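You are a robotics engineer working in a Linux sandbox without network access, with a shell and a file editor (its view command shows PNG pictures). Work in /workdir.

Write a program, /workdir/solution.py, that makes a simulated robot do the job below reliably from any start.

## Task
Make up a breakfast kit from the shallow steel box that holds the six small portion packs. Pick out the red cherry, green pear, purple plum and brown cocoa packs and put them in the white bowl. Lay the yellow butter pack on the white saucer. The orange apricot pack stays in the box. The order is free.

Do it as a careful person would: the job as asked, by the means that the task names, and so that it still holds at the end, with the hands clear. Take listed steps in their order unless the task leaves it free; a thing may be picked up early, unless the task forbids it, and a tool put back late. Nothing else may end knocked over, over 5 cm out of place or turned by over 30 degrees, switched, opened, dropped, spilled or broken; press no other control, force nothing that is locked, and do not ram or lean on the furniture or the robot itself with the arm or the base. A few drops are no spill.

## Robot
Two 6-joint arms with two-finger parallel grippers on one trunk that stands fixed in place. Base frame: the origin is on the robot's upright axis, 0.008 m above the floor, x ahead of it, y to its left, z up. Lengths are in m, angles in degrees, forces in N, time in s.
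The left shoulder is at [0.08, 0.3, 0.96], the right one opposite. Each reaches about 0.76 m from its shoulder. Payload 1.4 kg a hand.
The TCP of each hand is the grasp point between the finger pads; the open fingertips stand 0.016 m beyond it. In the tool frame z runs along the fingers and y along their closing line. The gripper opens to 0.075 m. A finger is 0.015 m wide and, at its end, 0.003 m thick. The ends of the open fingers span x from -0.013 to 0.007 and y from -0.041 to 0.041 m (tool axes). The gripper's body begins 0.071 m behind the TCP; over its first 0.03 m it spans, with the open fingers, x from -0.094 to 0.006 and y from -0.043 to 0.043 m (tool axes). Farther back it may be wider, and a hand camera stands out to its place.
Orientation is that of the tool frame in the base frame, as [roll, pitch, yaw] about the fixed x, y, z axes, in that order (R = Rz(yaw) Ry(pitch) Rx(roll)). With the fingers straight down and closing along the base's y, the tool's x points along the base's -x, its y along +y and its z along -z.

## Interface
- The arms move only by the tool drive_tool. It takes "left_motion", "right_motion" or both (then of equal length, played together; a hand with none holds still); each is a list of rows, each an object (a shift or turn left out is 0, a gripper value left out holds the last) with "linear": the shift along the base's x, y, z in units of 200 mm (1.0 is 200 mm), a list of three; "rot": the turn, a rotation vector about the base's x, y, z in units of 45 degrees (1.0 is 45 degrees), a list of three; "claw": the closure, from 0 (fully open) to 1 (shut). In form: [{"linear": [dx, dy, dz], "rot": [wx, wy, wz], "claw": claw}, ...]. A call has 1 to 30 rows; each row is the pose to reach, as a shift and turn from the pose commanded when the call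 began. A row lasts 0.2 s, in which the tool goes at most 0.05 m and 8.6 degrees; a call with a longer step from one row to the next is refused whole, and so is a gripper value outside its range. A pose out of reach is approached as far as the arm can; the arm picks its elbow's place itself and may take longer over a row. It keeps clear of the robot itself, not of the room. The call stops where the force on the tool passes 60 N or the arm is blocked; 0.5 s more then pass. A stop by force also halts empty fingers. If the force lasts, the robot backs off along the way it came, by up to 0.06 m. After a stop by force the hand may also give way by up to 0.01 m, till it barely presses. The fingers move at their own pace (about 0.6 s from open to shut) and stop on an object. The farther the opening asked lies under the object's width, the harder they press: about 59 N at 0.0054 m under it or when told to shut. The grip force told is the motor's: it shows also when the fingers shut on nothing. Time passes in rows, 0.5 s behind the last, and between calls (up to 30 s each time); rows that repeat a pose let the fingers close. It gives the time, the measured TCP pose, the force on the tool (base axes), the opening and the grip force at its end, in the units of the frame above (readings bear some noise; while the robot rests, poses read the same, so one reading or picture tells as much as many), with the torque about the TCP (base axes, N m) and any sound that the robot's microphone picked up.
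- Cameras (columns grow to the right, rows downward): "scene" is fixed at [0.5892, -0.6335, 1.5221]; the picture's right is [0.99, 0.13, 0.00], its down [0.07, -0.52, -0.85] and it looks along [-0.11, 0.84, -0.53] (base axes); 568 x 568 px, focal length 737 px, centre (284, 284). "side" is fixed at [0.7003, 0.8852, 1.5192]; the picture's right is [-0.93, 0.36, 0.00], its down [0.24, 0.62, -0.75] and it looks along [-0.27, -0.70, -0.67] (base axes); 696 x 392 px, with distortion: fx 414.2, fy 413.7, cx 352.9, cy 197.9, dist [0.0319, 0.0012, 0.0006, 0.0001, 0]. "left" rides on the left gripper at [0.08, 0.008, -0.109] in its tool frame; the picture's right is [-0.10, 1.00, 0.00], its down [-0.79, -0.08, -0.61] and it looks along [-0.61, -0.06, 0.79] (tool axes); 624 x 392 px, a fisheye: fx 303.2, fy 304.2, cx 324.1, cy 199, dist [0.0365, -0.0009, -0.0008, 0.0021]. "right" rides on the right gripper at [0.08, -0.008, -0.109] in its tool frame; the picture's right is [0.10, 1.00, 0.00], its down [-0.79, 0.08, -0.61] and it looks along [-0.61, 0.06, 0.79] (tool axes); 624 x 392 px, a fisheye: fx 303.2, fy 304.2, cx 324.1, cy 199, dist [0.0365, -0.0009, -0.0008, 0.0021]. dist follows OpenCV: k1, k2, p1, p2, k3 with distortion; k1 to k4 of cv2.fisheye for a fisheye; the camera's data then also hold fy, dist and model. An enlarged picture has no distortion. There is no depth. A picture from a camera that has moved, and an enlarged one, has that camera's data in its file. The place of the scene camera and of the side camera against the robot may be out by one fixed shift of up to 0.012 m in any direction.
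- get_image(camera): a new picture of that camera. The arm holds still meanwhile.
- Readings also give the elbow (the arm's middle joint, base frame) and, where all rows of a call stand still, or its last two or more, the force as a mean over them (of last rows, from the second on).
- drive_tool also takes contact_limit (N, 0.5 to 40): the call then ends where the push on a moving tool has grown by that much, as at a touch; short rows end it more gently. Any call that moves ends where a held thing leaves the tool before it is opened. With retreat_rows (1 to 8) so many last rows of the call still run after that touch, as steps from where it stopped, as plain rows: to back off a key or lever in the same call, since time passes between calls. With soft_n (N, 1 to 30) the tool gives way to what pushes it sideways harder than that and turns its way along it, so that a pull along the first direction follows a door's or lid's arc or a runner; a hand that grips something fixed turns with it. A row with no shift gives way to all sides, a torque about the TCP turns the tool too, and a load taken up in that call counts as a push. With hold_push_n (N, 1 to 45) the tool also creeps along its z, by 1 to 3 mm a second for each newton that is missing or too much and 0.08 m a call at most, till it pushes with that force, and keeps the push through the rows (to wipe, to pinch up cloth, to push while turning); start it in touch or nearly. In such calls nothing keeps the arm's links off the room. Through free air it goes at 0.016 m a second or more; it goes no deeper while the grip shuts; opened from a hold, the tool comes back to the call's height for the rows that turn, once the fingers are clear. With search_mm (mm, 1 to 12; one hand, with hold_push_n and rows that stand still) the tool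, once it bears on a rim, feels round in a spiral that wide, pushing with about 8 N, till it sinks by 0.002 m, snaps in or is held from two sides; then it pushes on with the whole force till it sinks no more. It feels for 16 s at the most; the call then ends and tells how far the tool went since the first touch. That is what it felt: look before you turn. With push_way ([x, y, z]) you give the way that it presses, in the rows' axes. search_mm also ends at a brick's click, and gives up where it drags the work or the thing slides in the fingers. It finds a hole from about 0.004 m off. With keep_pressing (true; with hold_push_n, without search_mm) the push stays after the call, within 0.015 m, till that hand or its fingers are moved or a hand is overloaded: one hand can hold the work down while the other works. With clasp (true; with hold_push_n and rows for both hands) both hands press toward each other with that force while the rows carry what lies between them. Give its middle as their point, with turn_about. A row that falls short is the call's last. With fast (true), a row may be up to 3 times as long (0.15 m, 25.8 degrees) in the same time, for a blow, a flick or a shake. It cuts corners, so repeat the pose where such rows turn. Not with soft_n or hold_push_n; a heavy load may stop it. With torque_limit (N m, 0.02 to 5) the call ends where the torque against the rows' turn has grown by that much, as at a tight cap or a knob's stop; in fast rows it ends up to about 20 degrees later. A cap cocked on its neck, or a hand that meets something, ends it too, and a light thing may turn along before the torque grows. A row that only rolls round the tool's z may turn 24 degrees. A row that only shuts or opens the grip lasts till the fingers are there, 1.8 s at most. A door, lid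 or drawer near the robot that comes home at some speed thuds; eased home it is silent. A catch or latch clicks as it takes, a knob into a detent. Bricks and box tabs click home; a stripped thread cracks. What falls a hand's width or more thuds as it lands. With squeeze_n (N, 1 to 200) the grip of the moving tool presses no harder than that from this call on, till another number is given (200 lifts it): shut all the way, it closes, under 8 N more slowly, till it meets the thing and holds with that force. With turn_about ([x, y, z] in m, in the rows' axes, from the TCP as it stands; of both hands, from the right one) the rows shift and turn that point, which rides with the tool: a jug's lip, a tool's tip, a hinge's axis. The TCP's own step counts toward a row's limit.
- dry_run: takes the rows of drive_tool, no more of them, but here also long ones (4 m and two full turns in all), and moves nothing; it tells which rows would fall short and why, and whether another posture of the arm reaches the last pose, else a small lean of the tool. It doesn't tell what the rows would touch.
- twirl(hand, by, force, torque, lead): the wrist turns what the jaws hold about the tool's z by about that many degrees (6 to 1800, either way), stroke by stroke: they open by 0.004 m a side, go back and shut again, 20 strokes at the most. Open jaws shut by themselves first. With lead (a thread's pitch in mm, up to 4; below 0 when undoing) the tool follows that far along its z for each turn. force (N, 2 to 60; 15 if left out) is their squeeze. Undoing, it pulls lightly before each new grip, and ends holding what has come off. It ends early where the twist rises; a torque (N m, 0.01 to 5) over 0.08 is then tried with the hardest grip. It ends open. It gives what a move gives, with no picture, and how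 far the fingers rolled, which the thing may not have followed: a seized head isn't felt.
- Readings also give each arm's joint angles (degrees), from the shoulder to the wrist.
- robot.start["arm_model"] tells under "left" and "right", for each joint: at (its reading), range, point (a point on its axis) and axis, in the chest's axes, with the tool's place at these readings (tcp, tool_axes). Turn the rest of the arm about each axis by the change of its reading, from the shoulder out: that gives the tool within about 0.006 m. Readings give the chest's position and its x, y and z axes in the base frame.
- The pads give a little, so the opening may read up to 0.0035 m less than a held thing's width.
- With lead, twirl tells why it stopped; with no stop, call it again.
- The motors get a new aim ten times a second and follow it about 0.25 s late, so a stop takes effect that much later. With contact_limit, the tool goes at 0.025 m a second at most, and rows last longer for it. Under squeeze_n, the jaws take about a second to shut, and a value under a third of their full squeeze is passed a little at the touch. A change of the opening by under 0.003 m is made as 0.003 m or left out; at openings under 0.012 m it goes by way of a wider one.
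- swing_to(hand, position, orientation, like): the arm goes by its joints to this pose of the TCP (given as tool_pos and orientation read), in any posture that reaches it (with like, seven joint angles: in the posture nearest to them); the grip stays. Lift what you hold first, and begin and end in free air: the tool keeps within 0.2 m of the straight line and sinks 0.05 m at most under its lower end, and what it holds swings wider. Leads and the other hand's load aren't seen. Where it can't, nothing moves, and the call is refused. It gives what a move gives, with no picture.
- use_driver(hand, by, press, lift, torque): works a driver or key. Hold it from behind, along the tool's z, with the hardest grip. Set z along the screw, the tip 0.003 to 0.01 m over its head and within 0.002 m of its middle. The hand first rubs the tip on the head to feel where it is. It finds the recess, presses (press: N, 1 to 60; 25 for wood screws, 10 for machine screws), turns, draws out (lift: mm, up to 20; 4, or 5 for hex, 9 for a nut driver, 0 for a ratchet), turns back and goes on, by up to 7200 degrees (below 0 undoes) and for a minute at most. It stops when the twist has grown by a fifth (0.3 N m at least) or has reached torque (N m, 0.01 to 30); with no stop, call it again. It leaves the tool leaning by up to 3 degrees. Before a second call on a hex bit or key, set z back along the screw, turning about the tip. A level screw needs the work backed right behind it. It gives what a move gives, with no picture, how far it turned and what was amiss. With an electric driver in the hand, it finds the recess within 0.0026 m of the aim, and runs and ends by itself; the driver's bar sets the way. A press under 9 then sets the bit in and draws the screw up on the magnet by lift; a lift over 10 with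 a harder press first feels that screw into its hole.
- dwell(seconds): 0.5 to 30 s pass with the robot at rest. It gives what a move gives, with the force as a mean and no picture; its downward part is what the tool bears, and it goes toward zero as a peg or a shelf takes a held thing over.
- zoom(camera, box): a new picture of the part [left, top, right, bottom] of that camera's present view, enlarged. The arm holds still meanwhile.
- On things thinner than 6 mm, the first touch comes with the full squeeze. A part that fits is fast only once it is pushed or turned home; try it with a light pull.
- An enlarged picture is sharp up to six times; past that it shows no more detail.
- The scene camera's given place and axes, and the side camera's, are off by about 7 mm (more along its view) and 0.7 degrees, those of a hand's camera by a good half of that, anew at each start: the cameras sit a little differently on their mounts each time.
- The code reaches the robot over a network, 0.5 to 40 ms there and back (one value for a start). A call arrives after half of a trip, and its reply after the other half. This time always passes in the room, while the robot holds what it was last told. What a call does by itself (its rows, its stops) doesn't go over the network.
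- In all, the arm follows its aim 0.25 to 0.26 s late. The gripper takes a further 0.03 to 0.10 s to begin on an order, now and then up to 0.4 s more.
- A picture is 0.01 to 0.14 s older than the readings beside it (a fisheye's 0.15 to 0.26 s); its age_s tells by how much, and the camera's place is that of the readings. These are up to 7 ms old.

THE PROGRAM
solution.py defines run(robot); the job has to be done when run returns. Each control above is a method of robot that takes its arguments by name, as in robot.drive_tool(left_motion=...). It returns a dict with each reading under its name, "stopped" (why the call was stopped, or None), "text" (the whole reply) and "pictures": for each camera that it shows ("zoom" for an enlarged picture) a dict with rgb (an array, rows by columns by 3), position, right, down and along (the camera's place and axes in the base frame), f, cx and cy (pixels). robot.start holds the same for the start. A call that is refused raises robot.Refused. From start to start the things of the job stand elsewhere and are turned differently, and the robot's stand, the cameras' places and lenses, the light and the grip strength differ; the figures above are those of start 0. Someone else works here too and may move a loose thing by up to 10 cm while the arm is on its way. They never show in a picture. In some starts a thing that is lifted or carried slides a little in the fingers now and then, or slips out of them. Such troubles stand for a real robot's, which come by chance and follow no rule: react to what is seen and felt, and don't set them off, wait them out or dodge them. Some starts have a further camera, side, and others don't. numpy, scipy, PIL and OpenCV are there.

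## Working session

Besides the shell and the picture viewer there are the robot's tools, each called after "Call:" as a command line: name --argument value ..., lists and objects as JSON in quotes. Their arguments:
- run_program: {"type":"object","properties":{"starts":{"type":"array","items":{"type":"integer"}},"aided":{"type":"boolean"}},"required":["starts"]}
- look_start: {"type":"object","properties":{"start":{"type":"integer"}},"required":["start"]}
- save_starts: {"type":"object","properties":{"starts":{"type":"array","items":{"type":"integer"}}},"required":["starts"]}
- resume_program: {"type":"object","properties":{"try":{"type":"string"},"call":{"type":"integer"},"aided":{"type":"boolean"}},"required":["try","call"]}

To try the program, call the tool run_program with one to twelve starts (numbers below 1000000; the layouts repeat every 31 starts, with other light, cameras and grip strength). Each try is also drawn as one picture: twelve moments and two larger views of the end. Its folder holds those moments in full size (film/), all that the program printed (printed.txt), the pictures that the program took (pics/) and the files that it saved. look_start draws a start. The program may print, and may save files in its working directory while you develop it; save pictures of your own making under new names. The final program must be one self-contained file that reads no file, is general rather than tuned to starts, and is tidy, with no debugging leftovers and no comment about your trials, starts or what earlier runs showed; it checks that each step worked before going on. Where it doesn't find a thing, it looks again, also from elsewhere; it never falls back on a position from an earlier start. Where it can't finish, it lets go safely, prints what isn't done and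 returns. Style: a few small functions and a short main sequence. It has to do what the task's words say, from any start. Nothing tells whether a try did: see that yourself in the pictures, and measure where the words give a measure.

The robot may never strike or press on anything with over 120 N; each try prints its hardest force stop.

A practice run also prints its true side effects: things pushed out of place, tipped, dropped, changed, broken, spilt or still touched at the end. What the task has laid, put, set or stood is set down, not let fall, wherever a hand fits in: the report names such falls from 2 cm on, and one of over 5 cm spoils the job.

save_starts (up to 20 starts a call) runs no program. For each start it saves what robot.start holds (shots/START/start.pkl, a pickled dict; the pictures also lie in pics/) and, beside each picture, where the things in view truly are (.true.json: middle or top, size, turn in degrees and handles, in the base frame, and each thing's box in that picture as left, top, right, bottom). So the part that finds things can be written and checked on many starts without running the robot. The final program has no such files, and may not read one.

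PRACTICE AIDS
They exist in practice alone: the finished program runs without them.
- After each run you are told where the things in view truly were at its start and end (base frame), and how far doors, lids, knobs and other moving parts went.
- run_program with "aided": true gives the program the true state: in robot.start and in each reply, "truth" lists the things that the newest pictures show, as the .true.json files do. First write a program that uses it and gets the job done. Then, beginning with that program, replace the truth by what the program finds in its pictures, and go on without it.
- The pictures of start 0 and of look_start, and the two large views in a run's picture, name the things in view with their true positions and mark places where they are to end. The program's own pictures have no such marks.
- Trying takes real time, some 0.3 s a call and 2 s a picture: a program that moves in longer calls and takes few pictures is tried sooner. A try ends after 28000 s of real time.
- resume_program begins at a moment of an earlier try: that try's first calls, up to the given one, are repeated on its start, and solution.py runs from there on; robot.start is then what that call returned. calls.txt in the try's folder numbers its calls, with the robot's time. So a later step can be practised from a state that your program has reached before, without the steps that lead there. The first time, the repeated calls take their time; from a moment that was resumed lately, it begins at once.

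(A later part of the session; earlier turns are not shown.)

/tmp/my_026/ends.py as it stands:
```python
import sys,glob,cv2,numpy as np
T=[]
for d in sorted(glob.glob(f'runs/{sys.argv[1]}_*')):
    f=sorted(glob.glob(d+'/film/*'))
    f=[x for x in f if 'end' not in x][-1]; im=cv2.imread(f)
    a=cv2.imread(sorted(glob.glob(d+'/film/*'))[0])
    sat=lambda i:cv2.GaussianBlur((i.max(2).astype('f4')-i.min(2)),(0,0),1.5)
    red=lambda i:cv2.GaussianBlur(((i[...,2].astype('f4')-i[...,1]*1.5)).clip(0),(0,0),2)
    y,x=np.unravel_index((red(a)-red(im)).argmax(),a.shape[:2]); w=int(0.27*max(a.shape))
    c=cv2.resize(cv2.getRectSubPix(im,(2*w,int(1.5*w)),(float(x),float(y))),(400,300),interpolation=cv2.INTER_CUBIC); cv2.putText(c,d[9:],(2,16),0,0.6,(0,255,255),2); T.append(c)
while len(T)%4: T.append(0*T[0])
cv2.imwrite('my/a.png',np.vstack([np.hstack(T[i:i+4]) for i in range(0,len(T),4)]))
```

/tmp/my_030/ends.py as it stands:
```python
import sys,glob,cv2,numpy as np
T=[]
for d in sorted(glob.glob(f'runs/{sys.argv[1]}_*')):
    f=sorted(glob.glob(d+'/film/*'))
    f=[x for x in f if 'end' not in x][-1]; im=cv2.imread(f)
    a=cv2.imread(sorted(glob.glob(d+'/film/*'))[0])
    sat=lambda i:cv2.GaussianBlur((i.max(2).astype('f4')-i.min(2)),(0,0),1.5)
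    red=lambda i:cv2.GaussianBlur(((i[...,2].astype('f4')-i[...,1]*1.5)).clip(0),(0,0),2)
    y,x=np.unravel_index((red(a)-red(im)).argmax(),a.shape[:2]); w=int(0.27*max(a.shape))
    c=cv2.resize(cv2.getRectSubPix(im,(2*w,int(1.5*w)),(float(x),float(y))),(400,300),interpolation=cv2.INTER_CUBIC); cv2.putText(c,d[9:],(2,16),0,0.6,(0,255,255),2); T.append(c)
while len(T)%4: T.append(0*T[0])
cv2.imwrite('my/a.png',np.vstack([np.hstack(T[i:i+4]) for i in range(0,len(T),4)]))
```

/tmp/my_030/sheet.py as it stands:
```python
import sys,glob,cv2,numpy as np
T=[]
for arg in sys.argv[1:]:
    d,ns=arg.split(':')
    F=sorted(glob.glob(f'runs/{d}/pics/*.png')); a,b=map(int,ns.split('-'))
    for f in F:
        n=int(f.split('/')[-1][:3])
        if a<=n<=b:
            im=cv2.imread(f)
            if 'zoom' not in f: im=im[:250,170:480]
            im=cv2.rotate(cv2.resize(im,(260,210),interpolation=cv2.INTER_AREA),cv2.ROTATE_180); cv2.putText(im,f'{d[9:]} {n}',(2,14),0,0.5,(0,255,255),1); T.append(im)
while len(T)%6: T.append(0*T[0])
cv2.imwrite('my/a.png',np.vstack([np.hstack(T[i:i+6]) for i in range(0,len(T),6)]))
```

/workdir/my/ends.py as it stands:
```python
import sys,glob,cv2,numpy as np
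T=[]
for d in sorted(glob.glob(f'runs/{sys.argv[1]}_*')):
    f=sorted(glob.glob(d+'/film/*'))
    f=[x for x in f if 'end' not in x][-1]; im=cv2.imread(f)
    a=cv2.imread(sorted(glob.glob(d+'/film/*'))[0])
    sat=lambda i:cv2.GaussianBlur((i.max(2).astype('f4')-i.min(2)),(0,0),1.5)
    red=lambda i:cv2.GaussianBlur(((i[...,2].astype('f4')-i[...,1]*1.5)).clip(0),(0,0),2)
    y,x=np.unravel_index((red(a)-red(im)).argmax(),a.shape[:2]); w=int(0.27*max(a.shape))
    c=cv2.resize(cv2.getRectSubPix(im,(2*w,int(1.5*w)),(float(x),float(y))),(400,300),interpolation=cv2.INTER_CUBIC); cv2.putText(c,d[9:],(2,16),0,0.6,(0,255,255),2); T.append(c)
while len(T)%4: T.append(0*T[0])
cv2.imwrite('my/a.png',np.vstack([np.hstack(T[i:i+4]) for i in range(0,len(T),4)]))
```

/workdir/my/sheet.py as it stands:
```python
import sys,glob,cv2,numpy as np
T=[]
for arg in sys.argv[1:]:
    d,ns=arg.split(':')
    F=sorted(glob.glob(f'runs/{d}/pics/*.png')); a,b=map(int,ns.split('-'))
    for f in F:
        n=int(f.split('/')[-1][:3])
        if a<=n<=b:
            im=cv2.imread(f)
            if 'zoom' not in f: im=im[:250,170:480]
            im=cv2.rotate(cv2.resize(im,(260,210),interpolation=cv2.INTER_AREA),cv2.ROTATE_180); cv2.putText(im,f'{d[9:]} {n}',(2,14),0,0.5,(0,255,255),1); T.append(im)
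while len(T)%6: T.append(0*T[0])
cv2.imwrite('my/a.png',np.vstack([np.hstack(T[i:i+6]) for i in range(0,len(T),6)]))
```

Call:
run_program --starts '[113,115]' --aided true

```text
start 113: the program ran to its end; ended at 222 s after 139 calls; force stops 0; side effects: none; picture: runs/032_start113/film.png
truly, at the start (base frame, m): cherry portion middle [0.593, 0.227, 0.881], turned 175.0 degrees; cereal bowl middle [0.679, 0.384, 0.899], turned 171.0 degrees; pear portion middle [0.586, 0.148, 0.881], turned 175.0 degrees; plum portion middle [0.578, 0.068, 0.881], turned 175.0 degrees; cocoa portion middle [0.66, 0.141, 0.881], turned 175.0 degrees; butter portion middle [0.668, 0.23, 0.881], turned 175.0 degrees; saucer middle [0.611, -0.093, 0.879], turned 67.0 degrees; probe thermometer middle [0.523, -0.406, 0.881], turned -95.0 degrees; probe thermometer switch middle [0.487, -0.511, 0.878], turned to -0.0 degrees (shut 0.0, open 44.0); fruit pan middle [0.625, 0.144, 0.885], turned -95.0 degrees; salad counter top drawer middle [0.558, -0.412, 0.687], slid to 0.0729 (shut 0.0, open 0.46); ice maker switch middle [0.682, -0.283, 0.95], turned to -0.0 degrees (shut 0.0, open 44.0); side plate middle [0.56, -0.313, 0.638], turned -86.0 degrees; apricot portion middle [0.652, 0.051, 0.881], turned 175.0 degrees; side plate middle [0.539, -0.51, 0.638], turned -91.0 degrees; egg middle [0.625, 0.574, 0.893], turned 179.0 degrees
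truly, at the end (base frame, m): cherry portion middle [0.685, 0.393, 0.891], turned -170.0 degrees; cereal bowl middle [0.677, 0.385, 0.899], turned 171.0 degrees; pear portion middle [0.682, 0.363, 0.899], turned -170.0 degrees; plum portion middle [0.664, 0.397, 0.905], turned -169.0 degrees; cocoa portion middle [0.672, 0.354, 0.912], turned 175.0 degrees; butter portion middle [0.606, -0.097, 0.886], turned 143.0 degrees; saucer middle [0.611, -0.093, 0.879], turned 67.0 degrees; probe thermometer middle [0.523, -0.406, 0.881], turned -95.0 degrees; probe thermometer switch middle [0.487, -0.511, 0.878], turned to -0.0 degrees (shut 0.0, open 44.0); salad counter top drawer middle [0.558, -0.412, 0.687], slid to 0.0729 (shut 0.0, open 0.46); ice maker switch middle [0.682, -0.283, 0.95], turned to -0.0 degrees (shut 0.0, open 44.0); fruit pan middle [0.626, 0.142, 0.885], turned -96.0 degrees; side plate middle [0.56, -0.313, 0.638], turned -86.0 degrees; side plate middle [0.539, -0.51, 0.638], turned -91.0 degrees; egg middle [0.625, 0.574, 0.893], turned 179.0 degrees; apricot portion middle [0.652, 0.05, 0.881], turned 175.0 degrees
truly, parts that move: probe thermometer switch turns from 0 (shut) to 44 (open) degrees: -0 at the start, -0 to -0 on the way, -0 at the end; salad counter top drawer slides from 0 (shut) to 460 (open) mm: 72.9 at the start, 72.9 to 72.9 on the way, 72.9 at the end; ice maker switch turns from 0 (shut) to 44 (open) degrees: -0 at the start, -0 to -0 on the way, -0 at the end; plate warmer door turns from 0 (shut) to 100 (open) degrees: 0 at the start, 0 to 0 on the way, 0 at the end; plate warmer dial turns from 0 (shut) to 180 (open) degrees: 0 at the start, 0 to 0 on the way, 0 at the end
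done

start 115: the program ran to its end; ended at 220 s after 132 calls; force stops 0; side effects: none; picture: runs/032_start115/film.png
truly, at the start (base frame, m): cherry portion middle [0.519, 0.327, 0.873], turned -174.0 degrees; cereal bowl middle [0.487, 0.487, 0.891], turned 171.0 degrees; pear portion middle [0.527, 0.248, 0.873], turned -174.0 degrees; plum portion middle [0.535, 0.168, 0.873], turned -174.0 degrees; cocoa portion middle [0.601, 0.255, 0.873], turned -174.0 degrees; butter portion middle [0.593, 0.345, 0.873], turned -174.0 degrees; saucer middle [0.62, 0.019, 0.872], turned -108.0 degrees; probe thermometer middle [0.57, -0.308, 0.873], turned -84.0 degrees; egg middle [0.485, 0.674, 0.885], turned -170.0 degrees; salad counter top drawer middle [0.604, -0.307, 0.679], slid to 0.0743 (shut 0.0, open 0.46); egg middle [0.478, 0.748, 0.885], turned -169.0 degrees; egg pan middle [0.517, 0.737, 0.887], turned -84.0 degrees; egg middle [0.471, 0.823, 0.885], turned -170.0 degrees; side plate middle [0.587, -0.21, 0.63], turned -75.0 degrees; ice maker switch middle [0.703, -0.157, 0.942], turned to -0.0 degrees (shut 0.0, open 44.0); egg middle [0.547, 0.669, 0.886], turned -175.0 degrees
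truly, at the end (base frame, m): cherry portion middle [0.48, 0.501, 0.883], turned -152.0 degrees; cereal bowl middle [0.487, 0.487, 0.891], turned 171.0 degrees; pear portion middle [0.497, 0.472, 0.89], turned -152.0 degrees; plum portion middle [0.479, 0.506, 0.897], turned -154.0 degrees; cocoa portion middle [0.493, 0.459, 0.901], turned -166.0 degrees; butter portion middle [0.627, 0.012, 0.879], turned 157.0 degrees; saucer middle [0.62, 0.019, 0.872], turned -108.0 degrees; probe thermometer middle [0.57, -0.308, 0.873], turned -84.0 degrees; salad counter top drawer middle [0.604, -0.307, 0.679], slid to 0.0743 (shut 0.0, open 0.46); egg middle [0.485, 0.674, 0.885], turned -170.0 degrees; egg middle [0.478, 0.748, 0.885], turned -169.0 degrees; side plate middle [0.587, -0.21, 0.63], turned -75.0 degrees; egg pan middle [0.517, 0.737, 0.887], turned -84.0 degrees; egg middle [0.471, 0.823, 0.885], turned -170.0 degrees; ice maker switch middle [0.703, -0.157, 0.942], turned to -0.0 degrees (shut 0.0, open 44.0); side plate middle [0.604, -0.407, 0.63], turned -80.0 degrees
truly, parts that move: salad counter top drawer slides from 0 (shut) to 460 (open) mm: 74.3 at the start, 74.3 to 74.3 on the way, 74.3 at the end; ice maker switch turns from 0 (shut) to 44 (open) degrees: -0 at the start, -0 to -0 on the way, -0 at the end; plate warmer door turns from 0 (shut) to 100 (open) degrees: 0 at the start, 0 to 0 on the way, 0 at the end; plate warmer dial turns from 0 (shut) to 180 (open) degrees: 0 at the start, 0 to 0 on the way, 0 at the end; probe thermometer switch turns from 0 (shut) to 44 (open) degrees: -0 at the start, -0 to -0 on the way, -0 at the end
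done
```

Call:
run_program --starts '[124,125,126,127,128,129,130,131,132,133,134,150]'

```text
start 124: the program ran to its end; ended at 207 s after 134 calls; force stops 0; side effects: none; picture: runs/033_start124/film.png
truly, at the start (base frame, m): cherry portion middle [0.564, 0.31, 0.863], turned -180.0 degrees; cereal bowl middle [0.536, 0.474, 0.881], turned -155.0 degrees; pear portion middle [0.565, 0.23, 0.863], turned -180.0 degrees; plum portion middle [0.565, 0.15, 0.863], turned -180.0 degrees; cocoa portion middle [0.64, 0.23, 0.863], turned -180.0 degrees; butter portion middle [0.639, 0.32, 0.863], turned -180.0 degrees; saucer middle [0.608, -0.001, 0.862], turned -7.0 degrees; probe thermometer middle [0.555, -0.328, 0.863], turned -90.0 degrees; ice maker switch middle [0.702, -0.19, 0.932], turned to -0.0 degrees (shut 0.0, open 44.0); salad counter top drawer middle [0.664, -0.33, 0.669], slid to 0.0 (shut 0.0, open 0.46); egg middle [0.563, 0.657, 0.875], turned -175.0 degrees; egg middle [0.563, 0.732, 0.875], turned -175.0 degrees; blending pot middle [0.636, -0.6, 0.907], turned -180.0 degrees; egg middle [0.563, 0.808, 0.875], turned -176.0 degrees; egg pan middle [0.601, 0.718, 0.877], turned -90.0 degrees; egg middle [0.624, 0.647, 0.876], turned 180.0 degrees
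truly, at the end (base frame, m): cherry portion middle [0.535, 0.492, 0.873], turned -172.0 degrees; cereal bowl middle [0.536, 0.474, 0.881], turned -155.0 degrees; pear portion middle [0.538, 0.458, 0.873], turned -171.0 degrees; plum portion middle [0.529, 0.493, 0.888], turned -161.0 degrees; cocoa portion middle [0.551, 0.461, 0.888], turned -147.0 degrees; butter portion middle [0.614, -0.003, 0.868], turned 151.0 degrees; saucer middle [0.608, -0.001, 0.862], turned -7.0 degrees; probe thermometer middle [0.555, -0.328, 0.863], turned -90.0 degrees; salad counter top drawer middle [0.664, -0.33, 0.669], slid to 0.0 (shut 0.0, open 0.46); egg middle [0.563, 0.657, 0.875], turned -175.0 degrees; blending pot middle [0.636, -0.6, 0.907], turned -180.0 degrees; egg middle [0.563, 0.732, 0.875], turned -175.0 degrees; egg middle [0.563, 0.808, 0.875], turned -176.0 degrees; egg pan middle [0.601, 0.718, 0.877], turned -90.0 degrees; egg middle [0.624, 0.647, 0.876], turned 180.0 degrees; egg middle [0.624, 0.722, 0.876], turned 180.0 degrees
truly, parts that move: ice maker switch turns from 0 (shut) to 44 (open) degrees: -0 at the start, -0 to -0 on the way, -0 at the end; salad counter top drawer slides from 0 (shut) to 460 (open) mm: 0 at the start, 0 to 0 on the way, 0 at the end; plate warmer dial turns from 0 (shut) to 180 (open) degrees: 0 at the start, 0 to 0 on the way, 0 at the end; plate warmer door turns from 0 (shut) to 100 (open) degrees: 0 at the start, 0 to 0 on the way, 0 at the end; ice maker lid turns from 0 (shut) to 100 (open) degrees: -0 at the start, -0 to -0 on the way, -0 at the end; probe thermometer switch turns from 0 (shut) to 44 (open) degrees: -0 at the start, -0 to -0 on the way, -0 at the end
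done

start 125: the program ran to its end; ended at 193 s after 128 calls; force stops 0; side effects: none; picture: runs/033_start125/film.png
truly, at the start (base frame, m): cherry portion middle [0.578, 0.24, 0.867], turned 176.0 degrees; cereal bowl middle [0.655, 0.403, 0.885], turned 75.0 degrees; pear portion middle [0.573, 0.16, 0.867], turned 176.0 degrees; plum portion middle [0.568, 0.08, 0.867], turned 176.0 degrees; cocoa portion middle [0.648, 0.156, 0.867], turned 176.0 degrees; butter portion middle [0.654, 0.245, 0.867], turned 176.0 degrees; saucer middle [0.574, -0.086, 0.866], turned 80.0 degrees; probe thermometer middle [0.526, -0.395, 0.867], turned -94.0 degrees; probe thermometer switch middle [0.493, -0.501, 0.865], turned to -0.0 degrees (shut 0.0, open 44.0); fruit pan middle [0.613, 0.158, 0.871], turned -94.0 degrees; ice maker switch middle [0.682, -0.267, 0.936], turned to -0.0 degrees (shut 0.0, open 44.0); salad counter top drawer middle [0.634, -0.405, 0.673], slid to 0.0 (shut 0.0, open 0.46); apricot portion middle [0.642, 0.066, 0.867], turned 176.0 degrees; egg middle [0.601, 0.587, 0.879], turned -179.0 degrees; egg middle [0.661, 0.573, 0.88], turned 176.0 degrees; egg middle [0.606, 0.662, 0.879], turned -179.0 degrees
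truly, at the end (base frame, m): cherry portion middle [0.652, 0.42, 0.877], turned -164.0 degrees; cereal bowl middle [0.656, 0.403, 0.885], turned 74.0 degrees; pear portion middle [0.66, 0.386, 0.877], turned -161.0 degrees; plum portion middle [0.661, 0.427, 0.892], turned 171.0 degrees; cocoa portion middle [0.638, 0.391, 0.892], turned -174.0 degrees; butter portion middle [0.574, -0.095, 0.872], turned 140.0 degrees; saucer middle [0.574, -0.087, 0.866], turned 80.0 degrees; probe thermometer middle [0.526, -0.395, 0.867], turned -94.0 degrees; probe thermometer switch middle [0.493, -0.501, 0.865], turned to -0.0 degrees (shut 0.0, open 44.0); ice maker switch middle [0.682, -0.267, 0.936], turned to -0.0 degrees (shut 0.0, open 44.0); fruit pan middle [0.623, 0.146, 0.871], turned -94.0 degrees; salad counter top drawer middle [0.634, -0.405, 0.673], slid to 0.0 (shut 0.0, open 0.46); apricot portion middle [0.651, 0.057, 0.867], turned 175.0 degrees; egg middle [0.601, 0.587, 0.879], turned -179.0 degrees; egg middle [0.661, 0.573, 0.88], turned 176.0 degrees; blending pot middle [0.588, -0.672, 0.911], turned 176.0 degrees
truly, parts that move: probe thermometer switch turns from 0 (shut) to 44 (open) degrees: -0 at the start, -0 to -0 on the way, -0 at the end; ice maker switch turns from 0 (shut) to 44 (open) degrees: -0 at the start, -0 to -0 on the way, -0 at the end; salad counter top drawer slides from 0 (shut) to 460 (open) mm: 0 at the start, 0 to 0 on the way, 0 at the end; plate warmer door turns from 0 (shut) to 100 (open) degrees: 0 at the start, 0 to 0 on the way, 0 at the end; plate warmer dial turns from 0 (shut) to 180 (open) degrees: 0 at the start, 0 to 0 on the way, 0 at the end; ice maker lid turns from 0 (shut) to 100 (open) degrees: -0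 at the start, -0 to -0 on the way, -0 at the end
done

start 126: the program ran to its end; ended at 229 s after 145 calls; force stops 0; side effects: none; picture: runs/033_start126/film.png
truly, at the start (base frame, m): cherry portion middle [0.584, 0.285, 0.879], turned 174.0 degrees; cereal bowl middle [0.562, 0.453, 0.897], turned -83.0 degrees; pear portion middle [0.576, 0.205, 0.879], turned 174.0 degrees; plum portion middle [0.568, 0.126, 0.879], turned 174.0 degrees; cocoa portion middle [0.651, 0.198, 0.879], turned 174.0 degrees; butter portion middle [0.66, 0.287, 0.879], turned 174.0 degrees; saucer middle [0.613, -0.023, 0.877], turned -98.0 degrees; probe thermometer middle [0.509, -0.348, 0.878], turned -96.0 degrees; probe thermometer switch middle [0.472, -0.453, 0.876], turned to -0.0 degrees (shut 0.0, open 44.0); fruit pan middle [0.616, 0.201, 0.882], turned -96.0 degrees; ice maker switch middle [0.669, -0.226, 0.948], turned to -0.0 degrees (shut 0.0, open 44.0); salad counter top drawer middle [0.617, -0.362, 0.685], slid to 0.0 (shut 0.0, open 0.46); apricot portion middle [0.642, 0.108, 0.879], turned 174.0 degrees; blending pot middle [0.561, -0.627, 0.923], turned 174.0 degrees; plate warmer door middle [0.488, 0.217, 0.505], turned to 0.0 degrees (shut 0.0, open 100.0); egg middle [0.619, 0.631, 0.89], turned 179.0 degrees
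truly, at the end (base frame, m): cherry portion middle [0.559, 0.47, 0.889], turned -168.0 degrees; cereal bowl middle [0.562, 0.453, 0.897], turned -83.0 degrees; pear portion middle [0.564, 0.436, 0.889], turned -171.0 degrees; plum portion middle [0.561, 0.47, 0.903], turned 162.0 degrees; cocoa portion middle [0.564, 0.428, 0.903], turned -174.0 degrees; butter portion middle [0.612, -0.025, 0.883], turned 147.0 degrees; saucer middle [0.615, -0.025, 0.877], turned -98.0 degrees; probe thermometer middle [0.509, -0.348, 0.878], turned -96.0 degrees; probe thermometer switch middle [0.472, -0.453, 0.876], turned to -0.0 degrees (shut 0.0, open 44.0); fruit pan middle [0.616, 0.201, 0.882], turned -96.0 degrees; ice maker switch middle [0.669, -0.226, 0.948], turned to -0.0 degrees (shut 0.0, open 44.0); salad counter top drawer middle [0.617, -0.362, 0.685], slid to 0.0 (shut 0.0, open 0.46); apricot portion middle [0.642, 0.108, 0.879], turned 174.0 degrees; blending pot middle [0.561, -0.627, 0.923], turned 174.0 degrees; egg middle [0.619, 0.631, 0.89], turned 179.0 degrees; egg middle [0.678, 0.615, 0.891], turned 174.0 degrees
truly, parts that move: probe thermometer switch turns from 0 (shut) to 44 (open) degrees: -0 at the start, -0 to -0 on the way, -0 at the end; ice maker switch turns from 0 (shut) to 44 (open) degrees: -0 at the start, -0 to -0 on the way, -0 at the end; salad counter top drawer slides from 0 (shut) to 460 (open) mm: 0 at the start, 0 to 0 on the way, 0 at the end; plate warmer door turns from 0 (shut) to 100 (open) degrees: 0 at the start, 0 to 0 on the way, 0 at the end; plate warmer dial turns from 0 (shut) to 180 (open) degrees: 0 at the start, 0 to 0 on the way, 0 at the end; ice maker lid turns from 0 (shut) to 100 (open) degrees: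 -0 at the start, -0 to -0 on the way, -0 at the end
cocoa: stopped in row 4 (left hand): the held thing left the tool; the commanded pose is now the measured one
done

start 127: the program ran to its end; ended at 213 s after 136 calls; force stops 0; side effects: none; picture: runs/033_start127/film.png
truly, at the start (base frame, m): cherry portion middle [0.598, 0.438, 0.871], turned 179.0 degrees; cereal bowl middle [0.583, 0.589, 0.889], turned -9.0 degrees; pear portion middle [0.597, 0.358, 0.871], turned 179.0 degrees; plum portion middle [0.595, 0.278, 0.871], turned 179.0 degrees; cocoa portion middle [0.672, 0.356, 0.871], turned 179.0 degrees; butter portion middle [0.673, 0.446, 0.871], turned 179.0 degrees; saucer middle [0.608, 0.123, 0.869], turned -170.0 degrees; probe thermometer switch middle [0.545, -0.306, 0.869], turned to -0.0 degrees (shut 0.0, open 44.0); probe thermometer middle [0.573, -0.199, 0.871], turned -91.0 degrees; blending pot middle [0.648, -0.473, 0.915], turned 179.0 degrees; salad counter top drawer middle [0.682, -0.204, 0.677], slid to 0.0 (shut 0.0, open 0.46); ice maker switch middle [0.723, -0.065, 0.94], turned to -0.0 degrees (shut 0.0, open 44.0); egg middle [0.606, 0.786, 0.883], turned -177.0 degrees
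truly, at the end (base frame, m): cherry portion middle [0.575, 0.605, 0.881], turned -149.0 degrees; cereal bowl middle [0.583, 0.59, 0.889], turned -9.0 degrees; pear portion middle [0.592, 0.576, 0.881], turned -150.0 degrees; plum portion middle [0.574, 0.61, 0.896], turned -151.0 degrees; cocoa portion middle [0.587, 0.572, 0.896], turned -162.0 degrees; butter portion middle [0.608, 0.121, 0.876], turned 162.0 degrees; saucer middle [0.608, 0.123, 0.869], turned -170.0 degrees; probe thermometer switch middle [0.545, -0.306, 0.869], turned to -0.0 degrees (shut 0.0, open 44.0); probe thermometer middle [0.573, -0.199, 0.871], turned -91.0 degrees; blending pot middle [0.648, -0.473, 0.915], turned 179.0 degrees; salad counter top drawer middle [0.682, -0.204, 0.677], slid to 0.0 (shut 0.0, open 0.46); ice maker switch middle [0.723, -0.065, 0.94], turned to -0.0 degrees (shut 0.0, open 44.0)
truly, parts that move: probe thermometer switch turns from 0 (shut) to 44 (open) degrees: -0 at the start, -0 to -0 on the way, -0 at the end; salad counter top drawer slides from 0 (shut) to 460 (open) mm: 0 at the start, 0 to 0 on the way, 0 at the end; ice maker switch turns from 0 (shut) to 44 (open) degrees: -0 at the start, -0 to -0 on the way, -0 at the end; plate warmer door turns from 0 (shut) to 100 (open) degrees: 0 at the start, 0 to 0 on the way, 0 at the end; plate warmer dial turns from 0 (shut) to 180 (open) degrees: 0 at the start, 0 to 0 on the way, 0 at the end; ice maker lid turns from 0 (shut) to 100 (open) degrees: -0 at the start, -0 to -0 on the way, -0 at the end
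cocoa: it no longer lies where it was seen
done

start 128: the program ran to its end; ended at 208 s after 132 calls; force stops 0; side effects: none; picture: runs/033_start128/film.png
truly, at the start (base frame, m): cherry portion middle [0.546, 0.328, 0.87], turned -175.0 degrees; cereal bowl middle [0.563, 0.494, 0.888], turned 74.0 degrees; pear portion middle [0.553, 0.248, 0.87], turned -175.0 degrees; plum portion middle [0.56, 0.168, 0.87], turned -175.0 degrees; cocoa portion middle [0.628, 0.255, 0.87], turned -175.0 degrees; butter portion middle [0.62, 0.344, 0.87], turned -175.0 degrees; saucer middle [0.582, 0.018, 0.87], turned 85.0 degrees; probe thermometer middle [0.591, -0.308, 0.87], turned -85.0 degrees; egg middle [0.515, 0.674, 0.882], turned -171.0 degrees; egg middle [0.509, 0.748, 0.882], turned -170.0 degrees; egg pan middle [0.547, 0.737, 0.884], turned -85.0 degrees; egg middle [0.502, 0.824, 0.882], turned -171.0 degrees; ice maker switch middle [0.726, -0.158, 0.939], turned to -0.0 degrees (shut 0.0, open 44.0); salad counter top drawer middle [0.7, -0.301, 0.676], slid to 0.0 (shut 0.0, open 0.46); egg middle [0.577, 0.669, 0.883], turned -176.0 degrees; egg middle [0.57, 0.744, 0.883], turned -176.0 degrees
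truly, at the end (base frame, m): cherry portion middle [0.556, 0.51, 0.88], turned -159.0 degrees; cereal bowl middle [0.562, 0.495, 0.888], turned 73.0 degrees; pear portion middle [0.569, 0.478, 0.88], turned -160.0 degrees; plum portion middle [0.548, 0.511, 0.895], turned -166.0 degrees; cocoa portion middle [0.578, 0.476, 0.895], turned -134.0 degrees; butter portion middle [0.581, 0.012, 0.876], turned 151.0 degrees; saucer middle [0.585, 0.016, 0.87], turned 86.0 degrees; probe thermometer middle [0.591, -0.308, 0.87], turned -85.0 degrees; egg middle [0.515, 0.674, 0.882], turned -171.0 degrees; egg middle [0.509, 0.748, 0.882], turned -170.0 degrees; ice maker switch middle [0.726, -0.158, 0.939], turned to -0.0 degrees (shut 0.0, open 44.0); salad counter top drawer middle [0.7, -0.301, 0.676], slid to 0.0 (shut 0.0, open 0.46); egg pan middle [0.547, 0.737, 0.884], turned -85.0 degrees; egg middle [0.502, 0.824, 0.882], turned -171.0 degrees; egg middle [0.577, 0.669, 0.883], turned -176.0 degrees; blending pot middle [0.695, -0.573, 0.914], turned -175.0 degrees
truly, parts that move: ice maker switch turns from 0 (shut) to 44 (open) degrees: -0 at the start, -0 to -0 on the way, -0 at the end; salad counter top drawer slides from 0 (shut) to 460 (open) mm: 0 at the start, 0 to 0 on the way, 0 at the end; plate warmer dial turns from 0 (shut) to 180 (open) degrees: 0 at the start, 0 to 0 on the way, 0 at the end; plate warmer door turns from 0 (shut) to 100 (open) degrees: 0 at the start, 0 to 0 on the way, 0 at the end; ice maker lid turns from 0 (shut) to 100 (open) degrees: -0 at the start, -0 to -0 on the way, -0 at the end
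done

start 129: the program ran to its end; ended at 195 s after 128 calls; force stops 0; side effects: none; picture: runs/033_start129/film.png
truly, at the start (base frame, m): cherry portion middle [0.564, 0.36, 0.862], turned -178.0 degrees; cereal bowl middle [0.562, 0.517, 0.88], turned 87.0 degrees; pear portion middle [0.567, 0.28, 0.862], turned -178.0 degrees; plum portion middle [0.57, 0.2, 0.862], turned -178.0 degrees; cocoa portion middle [0.642, 0.283, 0.862], turned -178.0 degrees; butter portion middle [0.639, 0.373, 0.862], turned -178.0 degrees; saucer middle [0.595, 0.041, 0.861], turned 101.0 degrees; probe thermometer switch middle [0.552, -0.386, 0.86], turned to -0.0 degrees (shut 0.0, open 44.0); probe thermometer middle [0.574, -0.277, 0.862], turned -88.0 degrees; salad counter top drawer middle [0.683, -0.276, 0.668], slid to 0.0 (shut 0.0, open 0.46); ice maker switch middle [0.717, -0.135, 0.931], turned to -0.0 degrees (shut 0.0, open 44.0); egg middle [0.552, 0.708, 0.874], turned -174.0 degrees; blending pot middle [0.664, -0.547, 0.906], turned -178.0 degrees; egg middle [0.55, 0.783, 0.874], turned -173.0 degrees; egg pan middle [0.588, 0.769, 0.876], turned -88.0 degrees; egg middle [0.547, 0.858, 0.874], turned -174.0 degrees
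truly, at the end (base frame, m): cherry portion middle [0.555, 0.535, 0.872], turned -158.0 degrees; cereal bowl middle [0.561, 0.518, 0.88], turned 87.0 degrees; pear portion middle [0.569, 0.503, 0.872], turned -156.0 degrees; plum portion middle [0.551, 0.535, 0.886], turned -158.0 degrees; cocoa portion middle [0.572, 0.506, 0.886], turned -162.0 degrees; butter portion middle [0.604, 0.034, 0.867], turned 151.0 degrees; saucer middle [0.595, 0.041, 0.861], turned 101.0 degrees; probe thermometer middle [0.574, -0.277, 0.862], turned -88.0 degrees; salad counter top drawer middle [0.683, -0.276, 0.668], slid to 0.0 (shut 0.0, open 0.46); ice maker switch middle [0.717, -0.135, 0.931], turned to -0.0 degrees (shut 0.0, open 44.0); blending pot middle [0.664, -0.547, 0.906], turned -178.0 degrees; egg middle [0.552, 0.708, 0.874], turned -174.0 degrees
truly, parts that move: probe thermometer switch turns from 0 (shut) to 44 (open) degrees: -0 at the start, -0 to -0 on the way, -0 at the end; salad counter top drawer slides from 0 (shut) to 460 (open) mm: 0 at the start, 0 to 0 on the way, 0 at the end; ice maker switch turns from 0 (shut) to 44 (open) degrees: -0 at the start, -0 to -0 on the way, -0 at the end; plate warmer door turns from 0 (shut) to 100 (open) degrees: 0 at the start, 0 to 0 on the way, 0 at the end; plate warmer dial turns from 0 (shut) to 180 (open) degrees: 0 at the start, 0 to 0 on the way, 0 at the end; ice maker lid turns from 0 (shut) to 100 (open) degrees: -0 at the start, -0 to -0 on the way, -0 at the end
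done

start 130: the program ran to its end; ended at 190 s after 124 calls; force stops 0; side effects: none; picture: runs/033_start130/film.png
truly, at the start (base frame, m): cherry portion middle [0.527, 0.346, 0.868], turned -174.0 degrees; cereal bowl middle [0.565, 0.492, 0.886], turned -176.0 degrees; pear portion middle [0.535, 0.266, 0.868], turned -174.0 degrees; plum portion middle [0.543, 0.187, 0.868], turned -174.0 degrees; cocoa portion middle [0.61, 0.274, 0.868], turned -174.0 degrees; butter portion middle [0.6, 0.364, 0.868], turned -174.0 degrees; saucer middle [0.514, 0.051, 0.867], turned -175.0 degrees; probe thermometer middle [0.582, -0.289, 0.868], turned -84.0 degrees; egg middle [0.491, 0.692, 0.88], turned -170.0 degrees; egg middle [0.483, 0.766, 0.88], turned -169.0 degrees; egg pan middle [0.522, 0.756, 0.882], turned -84.0 degrees; egg middle [0.552, 0.688, 0.881], turned -175.0 degrees; ice maker switch middle [0.714, -0.137, 0.937], turned to -0.0 degrees (shut 0.0, open 44.0); salad counter top drawer middle [0.69, -0.28, 0.675], slid to 0.0 (shut 0.0, open 0.46); egg middle [0.475, 0.841, 0.88], turned -170.0 degrees; egg middle [0.544, 0.762, 0.881], turned -175.0 degrees
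truly, at the end (base frame, m): cherry portion middle [0.559, 0.508, 0.878], turned -158.0 degrees; cereal bowl middle [0.564, 0.491, 0.886], turned -176.0 degrees; pear portion middle [0.571, 0.474, 0.878], turned -159.0 degrees; plum portion middle [0.563, 0.514, 0.893], turned -157.0 degrees; cocoa portion middle [0.557, 0.473, 0.893], turned -157.0 degrees; butter portion middle [0.516, 0.043, 0.873], turned 152.0 degrees; saucer middle [0.514, 0.051, 0.867], turned -175.0 degrees; probe thermometer middle [0.582, -0.289, 0.868], turned -84.0 degrees; egg middle [0.491, 0.692, 0.88], turned -170.0 degrees; egg middle [0.483, 0.766, 0.88], turned -169.0 degrees; ice maker switch middle [0.714, -0.137, 0.937], turned to -0.0 degrees (shut 0.0, open 44.0); salad counter top drawer middle [0.69, -0.28, 0.675], slid to 0.0 (shut 0.0, open 0.46); egg pan middle [0.522, 0.756, 0.882], turned -84.0 degrees; egg middle [0.552, 0.688, 0.881], turned -175.0 degrees; egg middle [0.475, 0.841, 0.88], turned -170.0 degrees; blending pot middle [0.69, -0.552, 0.912], turned -174.0 degrees
truly, parts that move: ice maker switch turns from 0 (shut) to 44 (open) degrees: -0 at the start, -0 to -0 on the way, -0 at the end; salad counter top drawer slides from 0 (shut) to 460 (open) mm: 0 at the start, 0 to 0 on the way, 0 at the end; plate warmer door turns from 0 (shut) to 100 (open) degrees: 0 at the start, 0 to 0 on the way, 0 at the end; egg boiler switch turns from 0 (shut) to 44 (open) degrees: -0 at the start, -0 to -0 on the way, -0 at the end; plate warmer dial turns from 0 (shut) to 180 (open) degrees: 0 at the start, 0 to 0 on the way, 0 at the end
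done

start 131: the program ran to its end; ended at 193 s after 125 calls; force stops 0; side effects: none; picture: runs/033_start131/film.png
truly, at the start (base frame, m): cherry portion middle [0.575, 0.296, 0.869], turned 179.0 degrees; cereal bowl middle [0.588, 0.45, 0.888], turned -166.0 degrees; pear portion middle [0.573, 0.216, 0.869], turned 179.0 degrees; plum portion middle [0.571, 0.136, 0.869], turned 179.0 degrees; cocoa portion middle [0.648, 0.214, 0.869], turned 179.0 degrees; butter portion middle [0.65, 0.304, 0.869], turned 179.0 degrees; saucer middle [0.696, -0.026, 0.868], turned -1.0 degrees; probe thermometer middle [0.548, -0.341, 0.869], turned -91.0 degrees; probe thermometer switch middle [0.52, -0.448, 0.867], turned to -0.0 degrees (shut 0.0, open 44.0); fruit pan middle [0.613, 0.215, 0.873], turned -91.0 degrees; apricot portion middle [0.646, 0.124, 0.869], turned 179.0 degrees; ice maker switch middle [0.699, -0.207, 0.939], turned to -0.0 degrees (shut 0.0, open 44.0); salad counter top drawer middle [0.657, -0.346, 0.676], slid to 0.0 (shut 0.0, open 0.46); blending pot middle [0.622, -0.615, 0.914], turned 179.0 degrees; egg middle [0.584, 0.644, 0.881], turned -177.0 degrees; plate warmer door middle [0.485, 0.221, 0.496], turned to 0.0 degrees (shut 0.0, open 100.0)
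truly, at the end (base frame, m): cherry portion middle [0.582, 0.467, 0.879], turned -160.0 degrees; cereal bowl middle [0.587, 0.45, 0.888], turned -166.0 degrees; pear portion middle [0.593, 0.434, 0.879], turned -159.0 degrees; plum portion middle [0.579, 0.466, 0.893], turned -164.0 degrees; cocoa portion middle [0.597, 0.426, 0.893], turned -155.0 degrees; butter portion middle [0.686, -0.024, 0.874], turned 152.0 degrees; saucer middle [0.697, -0.026, 0.868], turned -1.0 degrees; probe thermometer middle [0.548, -0.341, 0.869], turned -91.0 degrees; probe thermometer switch middle [0.52, -0.448, 0.867], turned to -0.0 degrees (shut 0.0, open 44.0); fruit pan middle [0.614, 0.215, 0.873], turned -91.0 degrees; ice maker switch middle [0.699, -0.207, 0.939], turned to -0.0 degrees (shut 0.0, open 44.0); apricot portion middle [0.647, 0.124, 0.869], turned 179.0 degrees; salad counter top drawer middle [0.657, -0.346, 0.676], slid to 0.0 (shut 0.0, open 0.46); blending pot middle [0.622, -0.615, 0.914], turned 179.0 degrees; egg middle [0.584, 0.644, 0.881], turned -177.0 degrees; egg middle [0.644, 0.632, 0.882], turned 178.0 degrees
truly, parts that move: probe thermometer switch turns from 0 (shut) to 44 (open) degrees: -0 at the start, -0 to -0 on the way, -0 at the end; ice maker switch turns from 0 (shut) to 44 (open) degrees: -0 at the start, -0 to -0 on the way, -0 at the end; salad counter top drawer slides from 0 (shut) to 460 (open) mm: 0 at the start, 0 to 0 on the way, 0 at the end; plate warmer door turns from 0 (shut) to 100 (open) degrees: 0 at the start, 0 to 0 on the way, 0 at the end; plate warmer dial turns from 0 (shut) to 180 (open) degrees: 0 at the start, 0 to 0 on the way, 0 at the end; ice maker lid turns from 0 (shut) to 100 (open) degrees: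 -0 at the start, -0 to -0 on the way, -0 at the end
done

start 132: the program ran to its end; ended at 214 s after 133 calls; force stops 0; side effects: none; picture: runs/033_start132/film.png
truly, at the start (base frame, m): cherry portion middle [0.574, 0.288, 0.88], turned 178.0 degrees; cereal bowl middle [0.558, 0.431, 0.898], turned -1.0 degrees; pear portion middle [0.572, 0.208, 0.88], turned 178.0 degrees; plum portion middle [0.569, 0.128, 0.88], turned 178.0 degrees; cocoa portion middle [0.647, 0.206, 0.88], turned 178.0 degrees; butter portion middle [0.649, 0.295, 0.88], turned 178.0 degrees; saucer middle [0.614, -0.023, 0.878], turned 102.0 degrees; probe thermometer middle [0.544, -0.349, 0.88], turned -92.0 degrees; probe thermometer switch middle [0.515, -0.456, 0.878], turned to -0.0 degrees (shut 0.0, open 44.0); fruit pan middle [0.612, 0.207, 0.884], turned -92.0 degrees; apricot portion middle [0.644, 0.116, 0.88], turned 178.0 degrees; ice maker switch middle [0.695, -0.216, 0.949], turned to -0.0 degrees (shut 0.0, open 44.0); salad counter top drawer middle [0.652, -0.355, 0.686], slid to 0.0 (shut 0.0, open 0.46); egg middle [0.585, 0.635, 0.892], turned -177.0 degrees; blending pot middle [0.616, -0.624, 0.924], turned 178.0 degrees; plate warmer door middle [0.483, 0.213, 0.507], turned to 0.0 degrees (shut 0.0, open 100.0)
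truly, at the end (base frame, m): cherry portion middle [0.553, 0.45, 0.89], turned -166.0 degrees; cereal bowl middle [0.557, 0.433, 0.898], turned -1.0 degrees; pear portion middle [0.56, 0.415, 0.89], turned -170.0 degrees; plum portion middle [0.561, 0.449, 0.905], turned 164.0 degrees; cocoa portion middle [0.556, 0.416, 0.914], turned -156.0 degrees; butter portion middle [0.615, -0.026, 0.885], turned 143.0 degrees; saucer middle [0.616, -0.024, 0.878], turned 102.0 degrees; probe thermometer middle [0.544, -0.349, 0.88], turned -92.0 degrees; probe thermometer switch middle [0.515, -0.456, 0.878], turned to -0.0 degrees (shut 0.0, open 44.0); fruit pan middle [0.612, 0.207, 0.884], turned -92.0 degrees; ice maker switch middle [0.695, -0.216, 0.949], turned to -0.0 degrees (shut 0.0, open 44.0); apricot portion middle [0.644, 0.116, 0.88], turned 178.0 degrees; salad counter top drawer middle [0.652, -0.355, 0.686], slid to 0.0 (shut 0.0, open 0.46); blending pot middle [0.616, -0.624, 0.924], turned 178.0 degrees; egg middle [0.585, 0.635, 0.892], turned -177.0 degrees; egg middle [0.645, 0.623, 0.893], turned 178.0 degrees
truly, parts that move: probe thermometer switch turns from 0 (shut) to 44 (open) degrees: -0 at the start, -0 to -0 on the way, -0 at the end; ice maker switch turns from 0 (shut) to 44 (open) degrees: -0 at the start, -0 to -0 on the way, -0 at the end; salad counter top drawer slides from 0 (shut) to 460 (open) mm: 0 at the start, 0 to 0 on the way, 0 at the end; plate warmer door turns from 0 (shut) to 100 (open) degrees: 0 at the start, 0 to 0 on the way, 0 at the end; plate warmer dial turns from 0 (shut) to 180 (open) degrees: 0 at the start, 0 to 0 on the way, 0 at the end; ice maker lid turns from 0 (shut) to 100 (open) degrees: -0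 at the start, -0 to -0 on the way, -0 at the end
done

start 133: the program ran to its end; ended at 199 s after 124 calls; force stops 0; side effects: none; picture: runs/033_start133/film.png
truly, at the start (base frame, m): cherry portion middle [0.591, 0.212, 0.875], turned 175.0 degrees; cereal bowl middle [0.586, 0.368, 0.893], turned 73.0 degrees; pear portion middle [0.583, 0.132, 0.875], turned 175.0 degrees; plum portion middle [0.575, 0.053, 0.875], turned 175.0 degrees; cocoa portion middle [0.658, 0.125, 0.875], turned 175.0 degrees; butter portion middle [0.666, 0.215, 0.875], turned 175.0 degrees; saucer middle [0.605, -0.113, 0.874], turned 89.0 degrees; probe thermometer middle [0.518, -0.421, 0.875], turned -95.0 degrees; probe thermometer switch middle [0.482, -0.526, 0.873], turned to -0.0 degrees (shut 0.0, open 44.0); fruit pan middle [0.623, 0.129, 0.879], turned -95.0 degrees; ice maker switch middle [0.678, -0.299, 0.944], turned to -0.0 degrees (shut 0.0, open 44.0); salad counter top drawer middle [0.626, -0.434, 0.681], slid to 0.0 (shut 0.0, open 0.46); egg middle [0.624, 0.558, 0.887], turned 179.0 degrees; apricot portion middle [0.649, 0.036, 0.875], turned 175.0 degrees; egg middle [0.684, 0.542, 0.888], turned 174.0 degrees; egg middle [0.632, 0.633, 0.887], turned 179.0 degrees
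truly, at the end (base frame, m): cherry portion middle [0.581, 0.386, 0.885], turned -165.0 degrees; cereal bowl middle [0.585, 0.369, 0.893], turned 72.0 degrees; pear portion middle [0.589, 0.352, 0.885], turned -165.0 degrees; plum portion middle [0.586, 0.393, 0.9], turned -177.0 degrees; cocoa portion middle [0.597, 0.349, 0.9], turned -143.0 degrees; butter portion middle [0.606, -0.114, 0.88], turned 144.0 degrees; saucer middle [0.605, -0.113, 0.874], turned 89.0 degrees; probe thermometer middle [0.518, -0.421, 0.875], turned -95.0 degrees; probe thermometer switch middle [0.482, -0.526, 0.873], turned to -0.0 degrees (shut 0.0, open 44.0); ice maker switch middle [0.678, -0.299, 0.944], turned to -0.0 degrees (shut 0.0, open 44.0); fruit pan middle [0.623, 0.129, 0.879], turned -95.0 degrees; salad counter top drawer middle [0.626, -0.434, 0.681], slid to 0.0 (shut 0.0, open 0.46); egg middle [0.624, 0.558, 0.887], turned 179.0 degrees; apricot portion middle [0.649, 0.036, 0.875], turned 175.0 degrees; egg middle [0.684, 0.542, 0.888], turned 174.0 degrees; egg middle [0.632, 0.633, 0.887], turned 179.0 degrees
truly, parts that move: probe thermometer switch turns from 0 (shut) to 44 (open) degrees: -0 at the start, -0 to -0 on the way, -0 at the end; ice maker switch turns from 0 (shut) to 44 (open) degrees: -0 at the start, -0 to -0 on the way, -0 at the end; salad counter top drawer slides from 0 (shut) to 460 (open) mm: 0 at the start, 0 to 0 on the way, 0 at the end; plate warmer door turns from 0 (shut) to 100 (open) degrees: 0 at the start, 0 to 0 on the way, 0 at the end; plate warmer dial turns from 0 (shut) to 180 (open) degrees: 0 at the start, 0 to 0 on the way, 0 at the end; ice maker lid turns from 0 (shut) to 100 (open) degrees: -0 at the start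, -0 to -0 on the way, -0 at the end
done

start 134: the program ran to its end; ended at 199 s after 128 calls; force stops 0; side effects: none; picture: runs/033_start134/film.png
truly, at the start (base frame, m): cherry portion middle [0.534, 0.333, 0.864], turned -175.0 degrees; cereal bowl middle [0.609, 0.5, 0.882], turned 7.0 degrees; pear portion middle [0.541, 0.254, 0.864], turned -175.0 degrees; plum portion middle [0.548, 0.174, 0.864], turned -175.0 degrees; cocoa portion middle [0.616, 0.261, 0.864], turned -175.0 degrees; butter portion middle [0.607, 0.35, 0.864], turned -175.0 degrees; saucer middle [0.628, 0.027, 0.862], turned -77.0 degrees; probe thermometer middle [0.581, -0.303, 0.864], turned -85.0 degrees; egg middle [0.502, 0.68, 0.876], turned -170.0 degrees; egg middle [0.495, 0.754, 0.876], turned -170.0 degrees; egg pan middle [0.534, 0.743, 0.878], turned -85.0 degrees; egg middle [0.488, 0.829, 0.876], turned -170.0 degrees; ice maker switch middle [0.715, -0.152, 0.933], turned to -0.0 degrees (shut 0.0, open 44.0); egg middle [0.563, 0.675, 0.877], turned -175.0 degrees; salad counter top drawer middle [0.689, -0.295, 0.67], slid to 0.0 (shut 0.0, open 0.46); egg middle [0.556, 0.75, 0.877], turned -175.0 degrees
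truly, at the end (base frame, m): cherry portion middle [0.603, 0.518, 0.874], turned -158.0 degrees; cereal bowl middle [0.608, 0.502, 0.882], turned 6.0 degrees; pear portion middle [0.613, 0.486, 0.874], turned -158.0 degrees; plum portion middle [0.604, 0.521, 0.889], turned -161.0 degrees; cocoa portion middle [0.608, 0.477, 0.889], turned 170.0 degrees; butter portion middle [0.631, 0.018, 0.869], turned 151.0 degrees; saucer middle [0.634, 0.024, 0.862], turned -76.0 degrees; probe thermometer middle [0.581, -0.303, 0.864], turned -85.0 degrees; egg middle [0.502, 0.68, 0.876], turned -170.0 degrees; ice maker switch middle [0.715, -0.152, 0.933], turned to -0.0 degrees (shut 0.0, open 44.0); salad counter top drawer middle [0.689, -0.295, 0.67], slid to 0.0 (shut 0.0, open 0.46); egg middle [0.495, 0.754, 0.876], turned -170.0 degrees; blending pot middle [0.686, -0.566, 0.908], turned -175.0 degrees; egg pan middle [0.534, 0.743, 0.878], turned -85.0 degrees; egg middle [0.563, 0.675, 0.877], turned -175.0 degrees; egg middle [0.488, 0.829, 0.876], turned -170.0 degrees
truly, parts that move: ice maker switch turns from 0 (shut) to 44 (open) degrees: -0 at the start, -0 to -0 on the way, -0 at the end; salad counter top drawer slides from 0 (shut) to 460 (open) mm: 0 at the start, 0 to 0 on the way, 0 at the end; egg boiler switch turns from 0 (shut) to 44 (open) degrees: -0 at the start, -0 to -0 on the way, -0 at the end; plate warmer door turns from 0 (shut) to 100 (open) degrees: 0 at the start, 0 to 0 on the way, 0 at the end; plate warmer dial turns from 0 (shut) to 180 (open) degrees: 0 at the start, 0 to 0 on the way, 0 at the end; ice maker lid turns from 0 (shut) to 100 (open) degrees: -0 at the start, -0 to -0 on the way, -0 at the end; probe thermometer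 switch turns from 0 (shut) to 44 (open) degrees: -0 at the start, -0 to -0 on the way, -0 at the end
done

start 150: the program ran to its end; ended at 268 s after 153 calls; force stops 0; side effects: none; picture: runs/033_start150/film.png
truly, at the start (base frame, m): cherry portion middle [0.636, 0.389, 0.877], turned 174.0 degrees; cereal bowl middle [0.782, 0.544, 0.894], turned 178.0 degrees; pear portion middle [0.628, 0.309, 0.877], turned 174.0 degrees; plum portion middle [0.619, 0.23, 0.877], turned 174.0 degrees; cocoa portion middle [0.702, 0.302, 0.877], turned 174.0 degrees; butter portion middle [0.712, 0.391, 0.877], turned 174.0 degrees; saucer middle [0.672, 0.08, 0.875], turned -4.0 degrees; probe thermometer middle [0.558, -0.244, 0.876], turned -96.0 degrees; blending pot middle [0.61, -0.523, 0.92], turned 174.0 degrees; salad counter top drawer middle [0.666, -0.258, 0.683], slid to 0.0 (shut 0.0, open 0.46); ice maker switch middle [0.719, -0.122, 0.945], turned to -0.0 degrees (shut 0.0, open 44.0)
truly, at the end (base frame, m): cherry portion middle [0.776, 0.538, 0.887], turned -123.0 degrees; cereal bowl middle [0.771, 0.54, 0.894], turned 178.0 degrees; pear portion middle [0.768, 0.52, 0.902], turned 174.0 degrees; plum portion middle [0.755, 0.559, 0.896], turned -135.0 degrees; cocoa portion middle [0.751, 0.518, 0.915], turned -177.0 degrees; butter portion middle [0.674, 0.074, 0.882], turned 159.0 degrees; saucer middle [0.672, 0.08, 0.875], turned -4.0 degrees; probe thermometer switch middle [0.521, -0.348, 0.874], turned to -0.0 degrees (shut 0.0, open 44.0); probe thermometer middle [0.558, -0.244, 0.876], turned -96.0 degrees; blending pot middle [0.61, -0.523, 0.92], turned 174.0 degrees; salad counter top drawer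 middle [0.666, -0.258, 0.683], slid to 0.0 (shut 0.0, open 0.46); ice maker switch middle [0.719, -0.122, 0.945], turned to -0.0 degrees (shut 0.0, open 44.0)
truly, parts that move: salad counter top drawer slides from 0 (shut) to 460 (open) mm: 0 at the start, 0 to 0 on the way, 0 at the end; ice maker switch turns from 0 (shut) to 44 (open) degrees: -0 at the start, -0 to -0 on the way, -0 at the end; plate warmer door turns from 0 (shut) to 100 (open) degrees: 0 at the start, 0 to 0 on the way, 0 at the end; egg boiler switch turns from 0 (shut) to 44 (open) degrees: -0 at the start, -0 to -0 on the way, -0 at the end; plate warmer dial turns from 0 (shut) to 180 (open) degrees: 0 at the start, 0 to 0 on the way, 0 at the end; probe thermometer switch turns from 0 (shut) to 44 (open) degrees: -0 at the start, -0 to -0 on the way, -0 at the end; ice maker lid turns from 0 (shut) to 100 (open) degrees: -0 at the start, -0 to -0 on the way, -0 at the end
butter: stopped in row 12 (left hand): the held thing left the tool; the commanded pose is now the measured one
done
```

```bash
cd /workdir && cp solution.py /tmp/solution_033.py && rm -rf /tmp/my_033 && cp -r my /tmp/my_033 && python3 my/ends.py 033 && cp my/a.png my/ends33.png && python3 my/sheet.py 033_start126:95-128 033_start127:98-118 033_start150:128-185 && cp my/a.png my/events33.png && cmp solution.py runs/033_start150/solution.py && echo same
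```

```text
same
```

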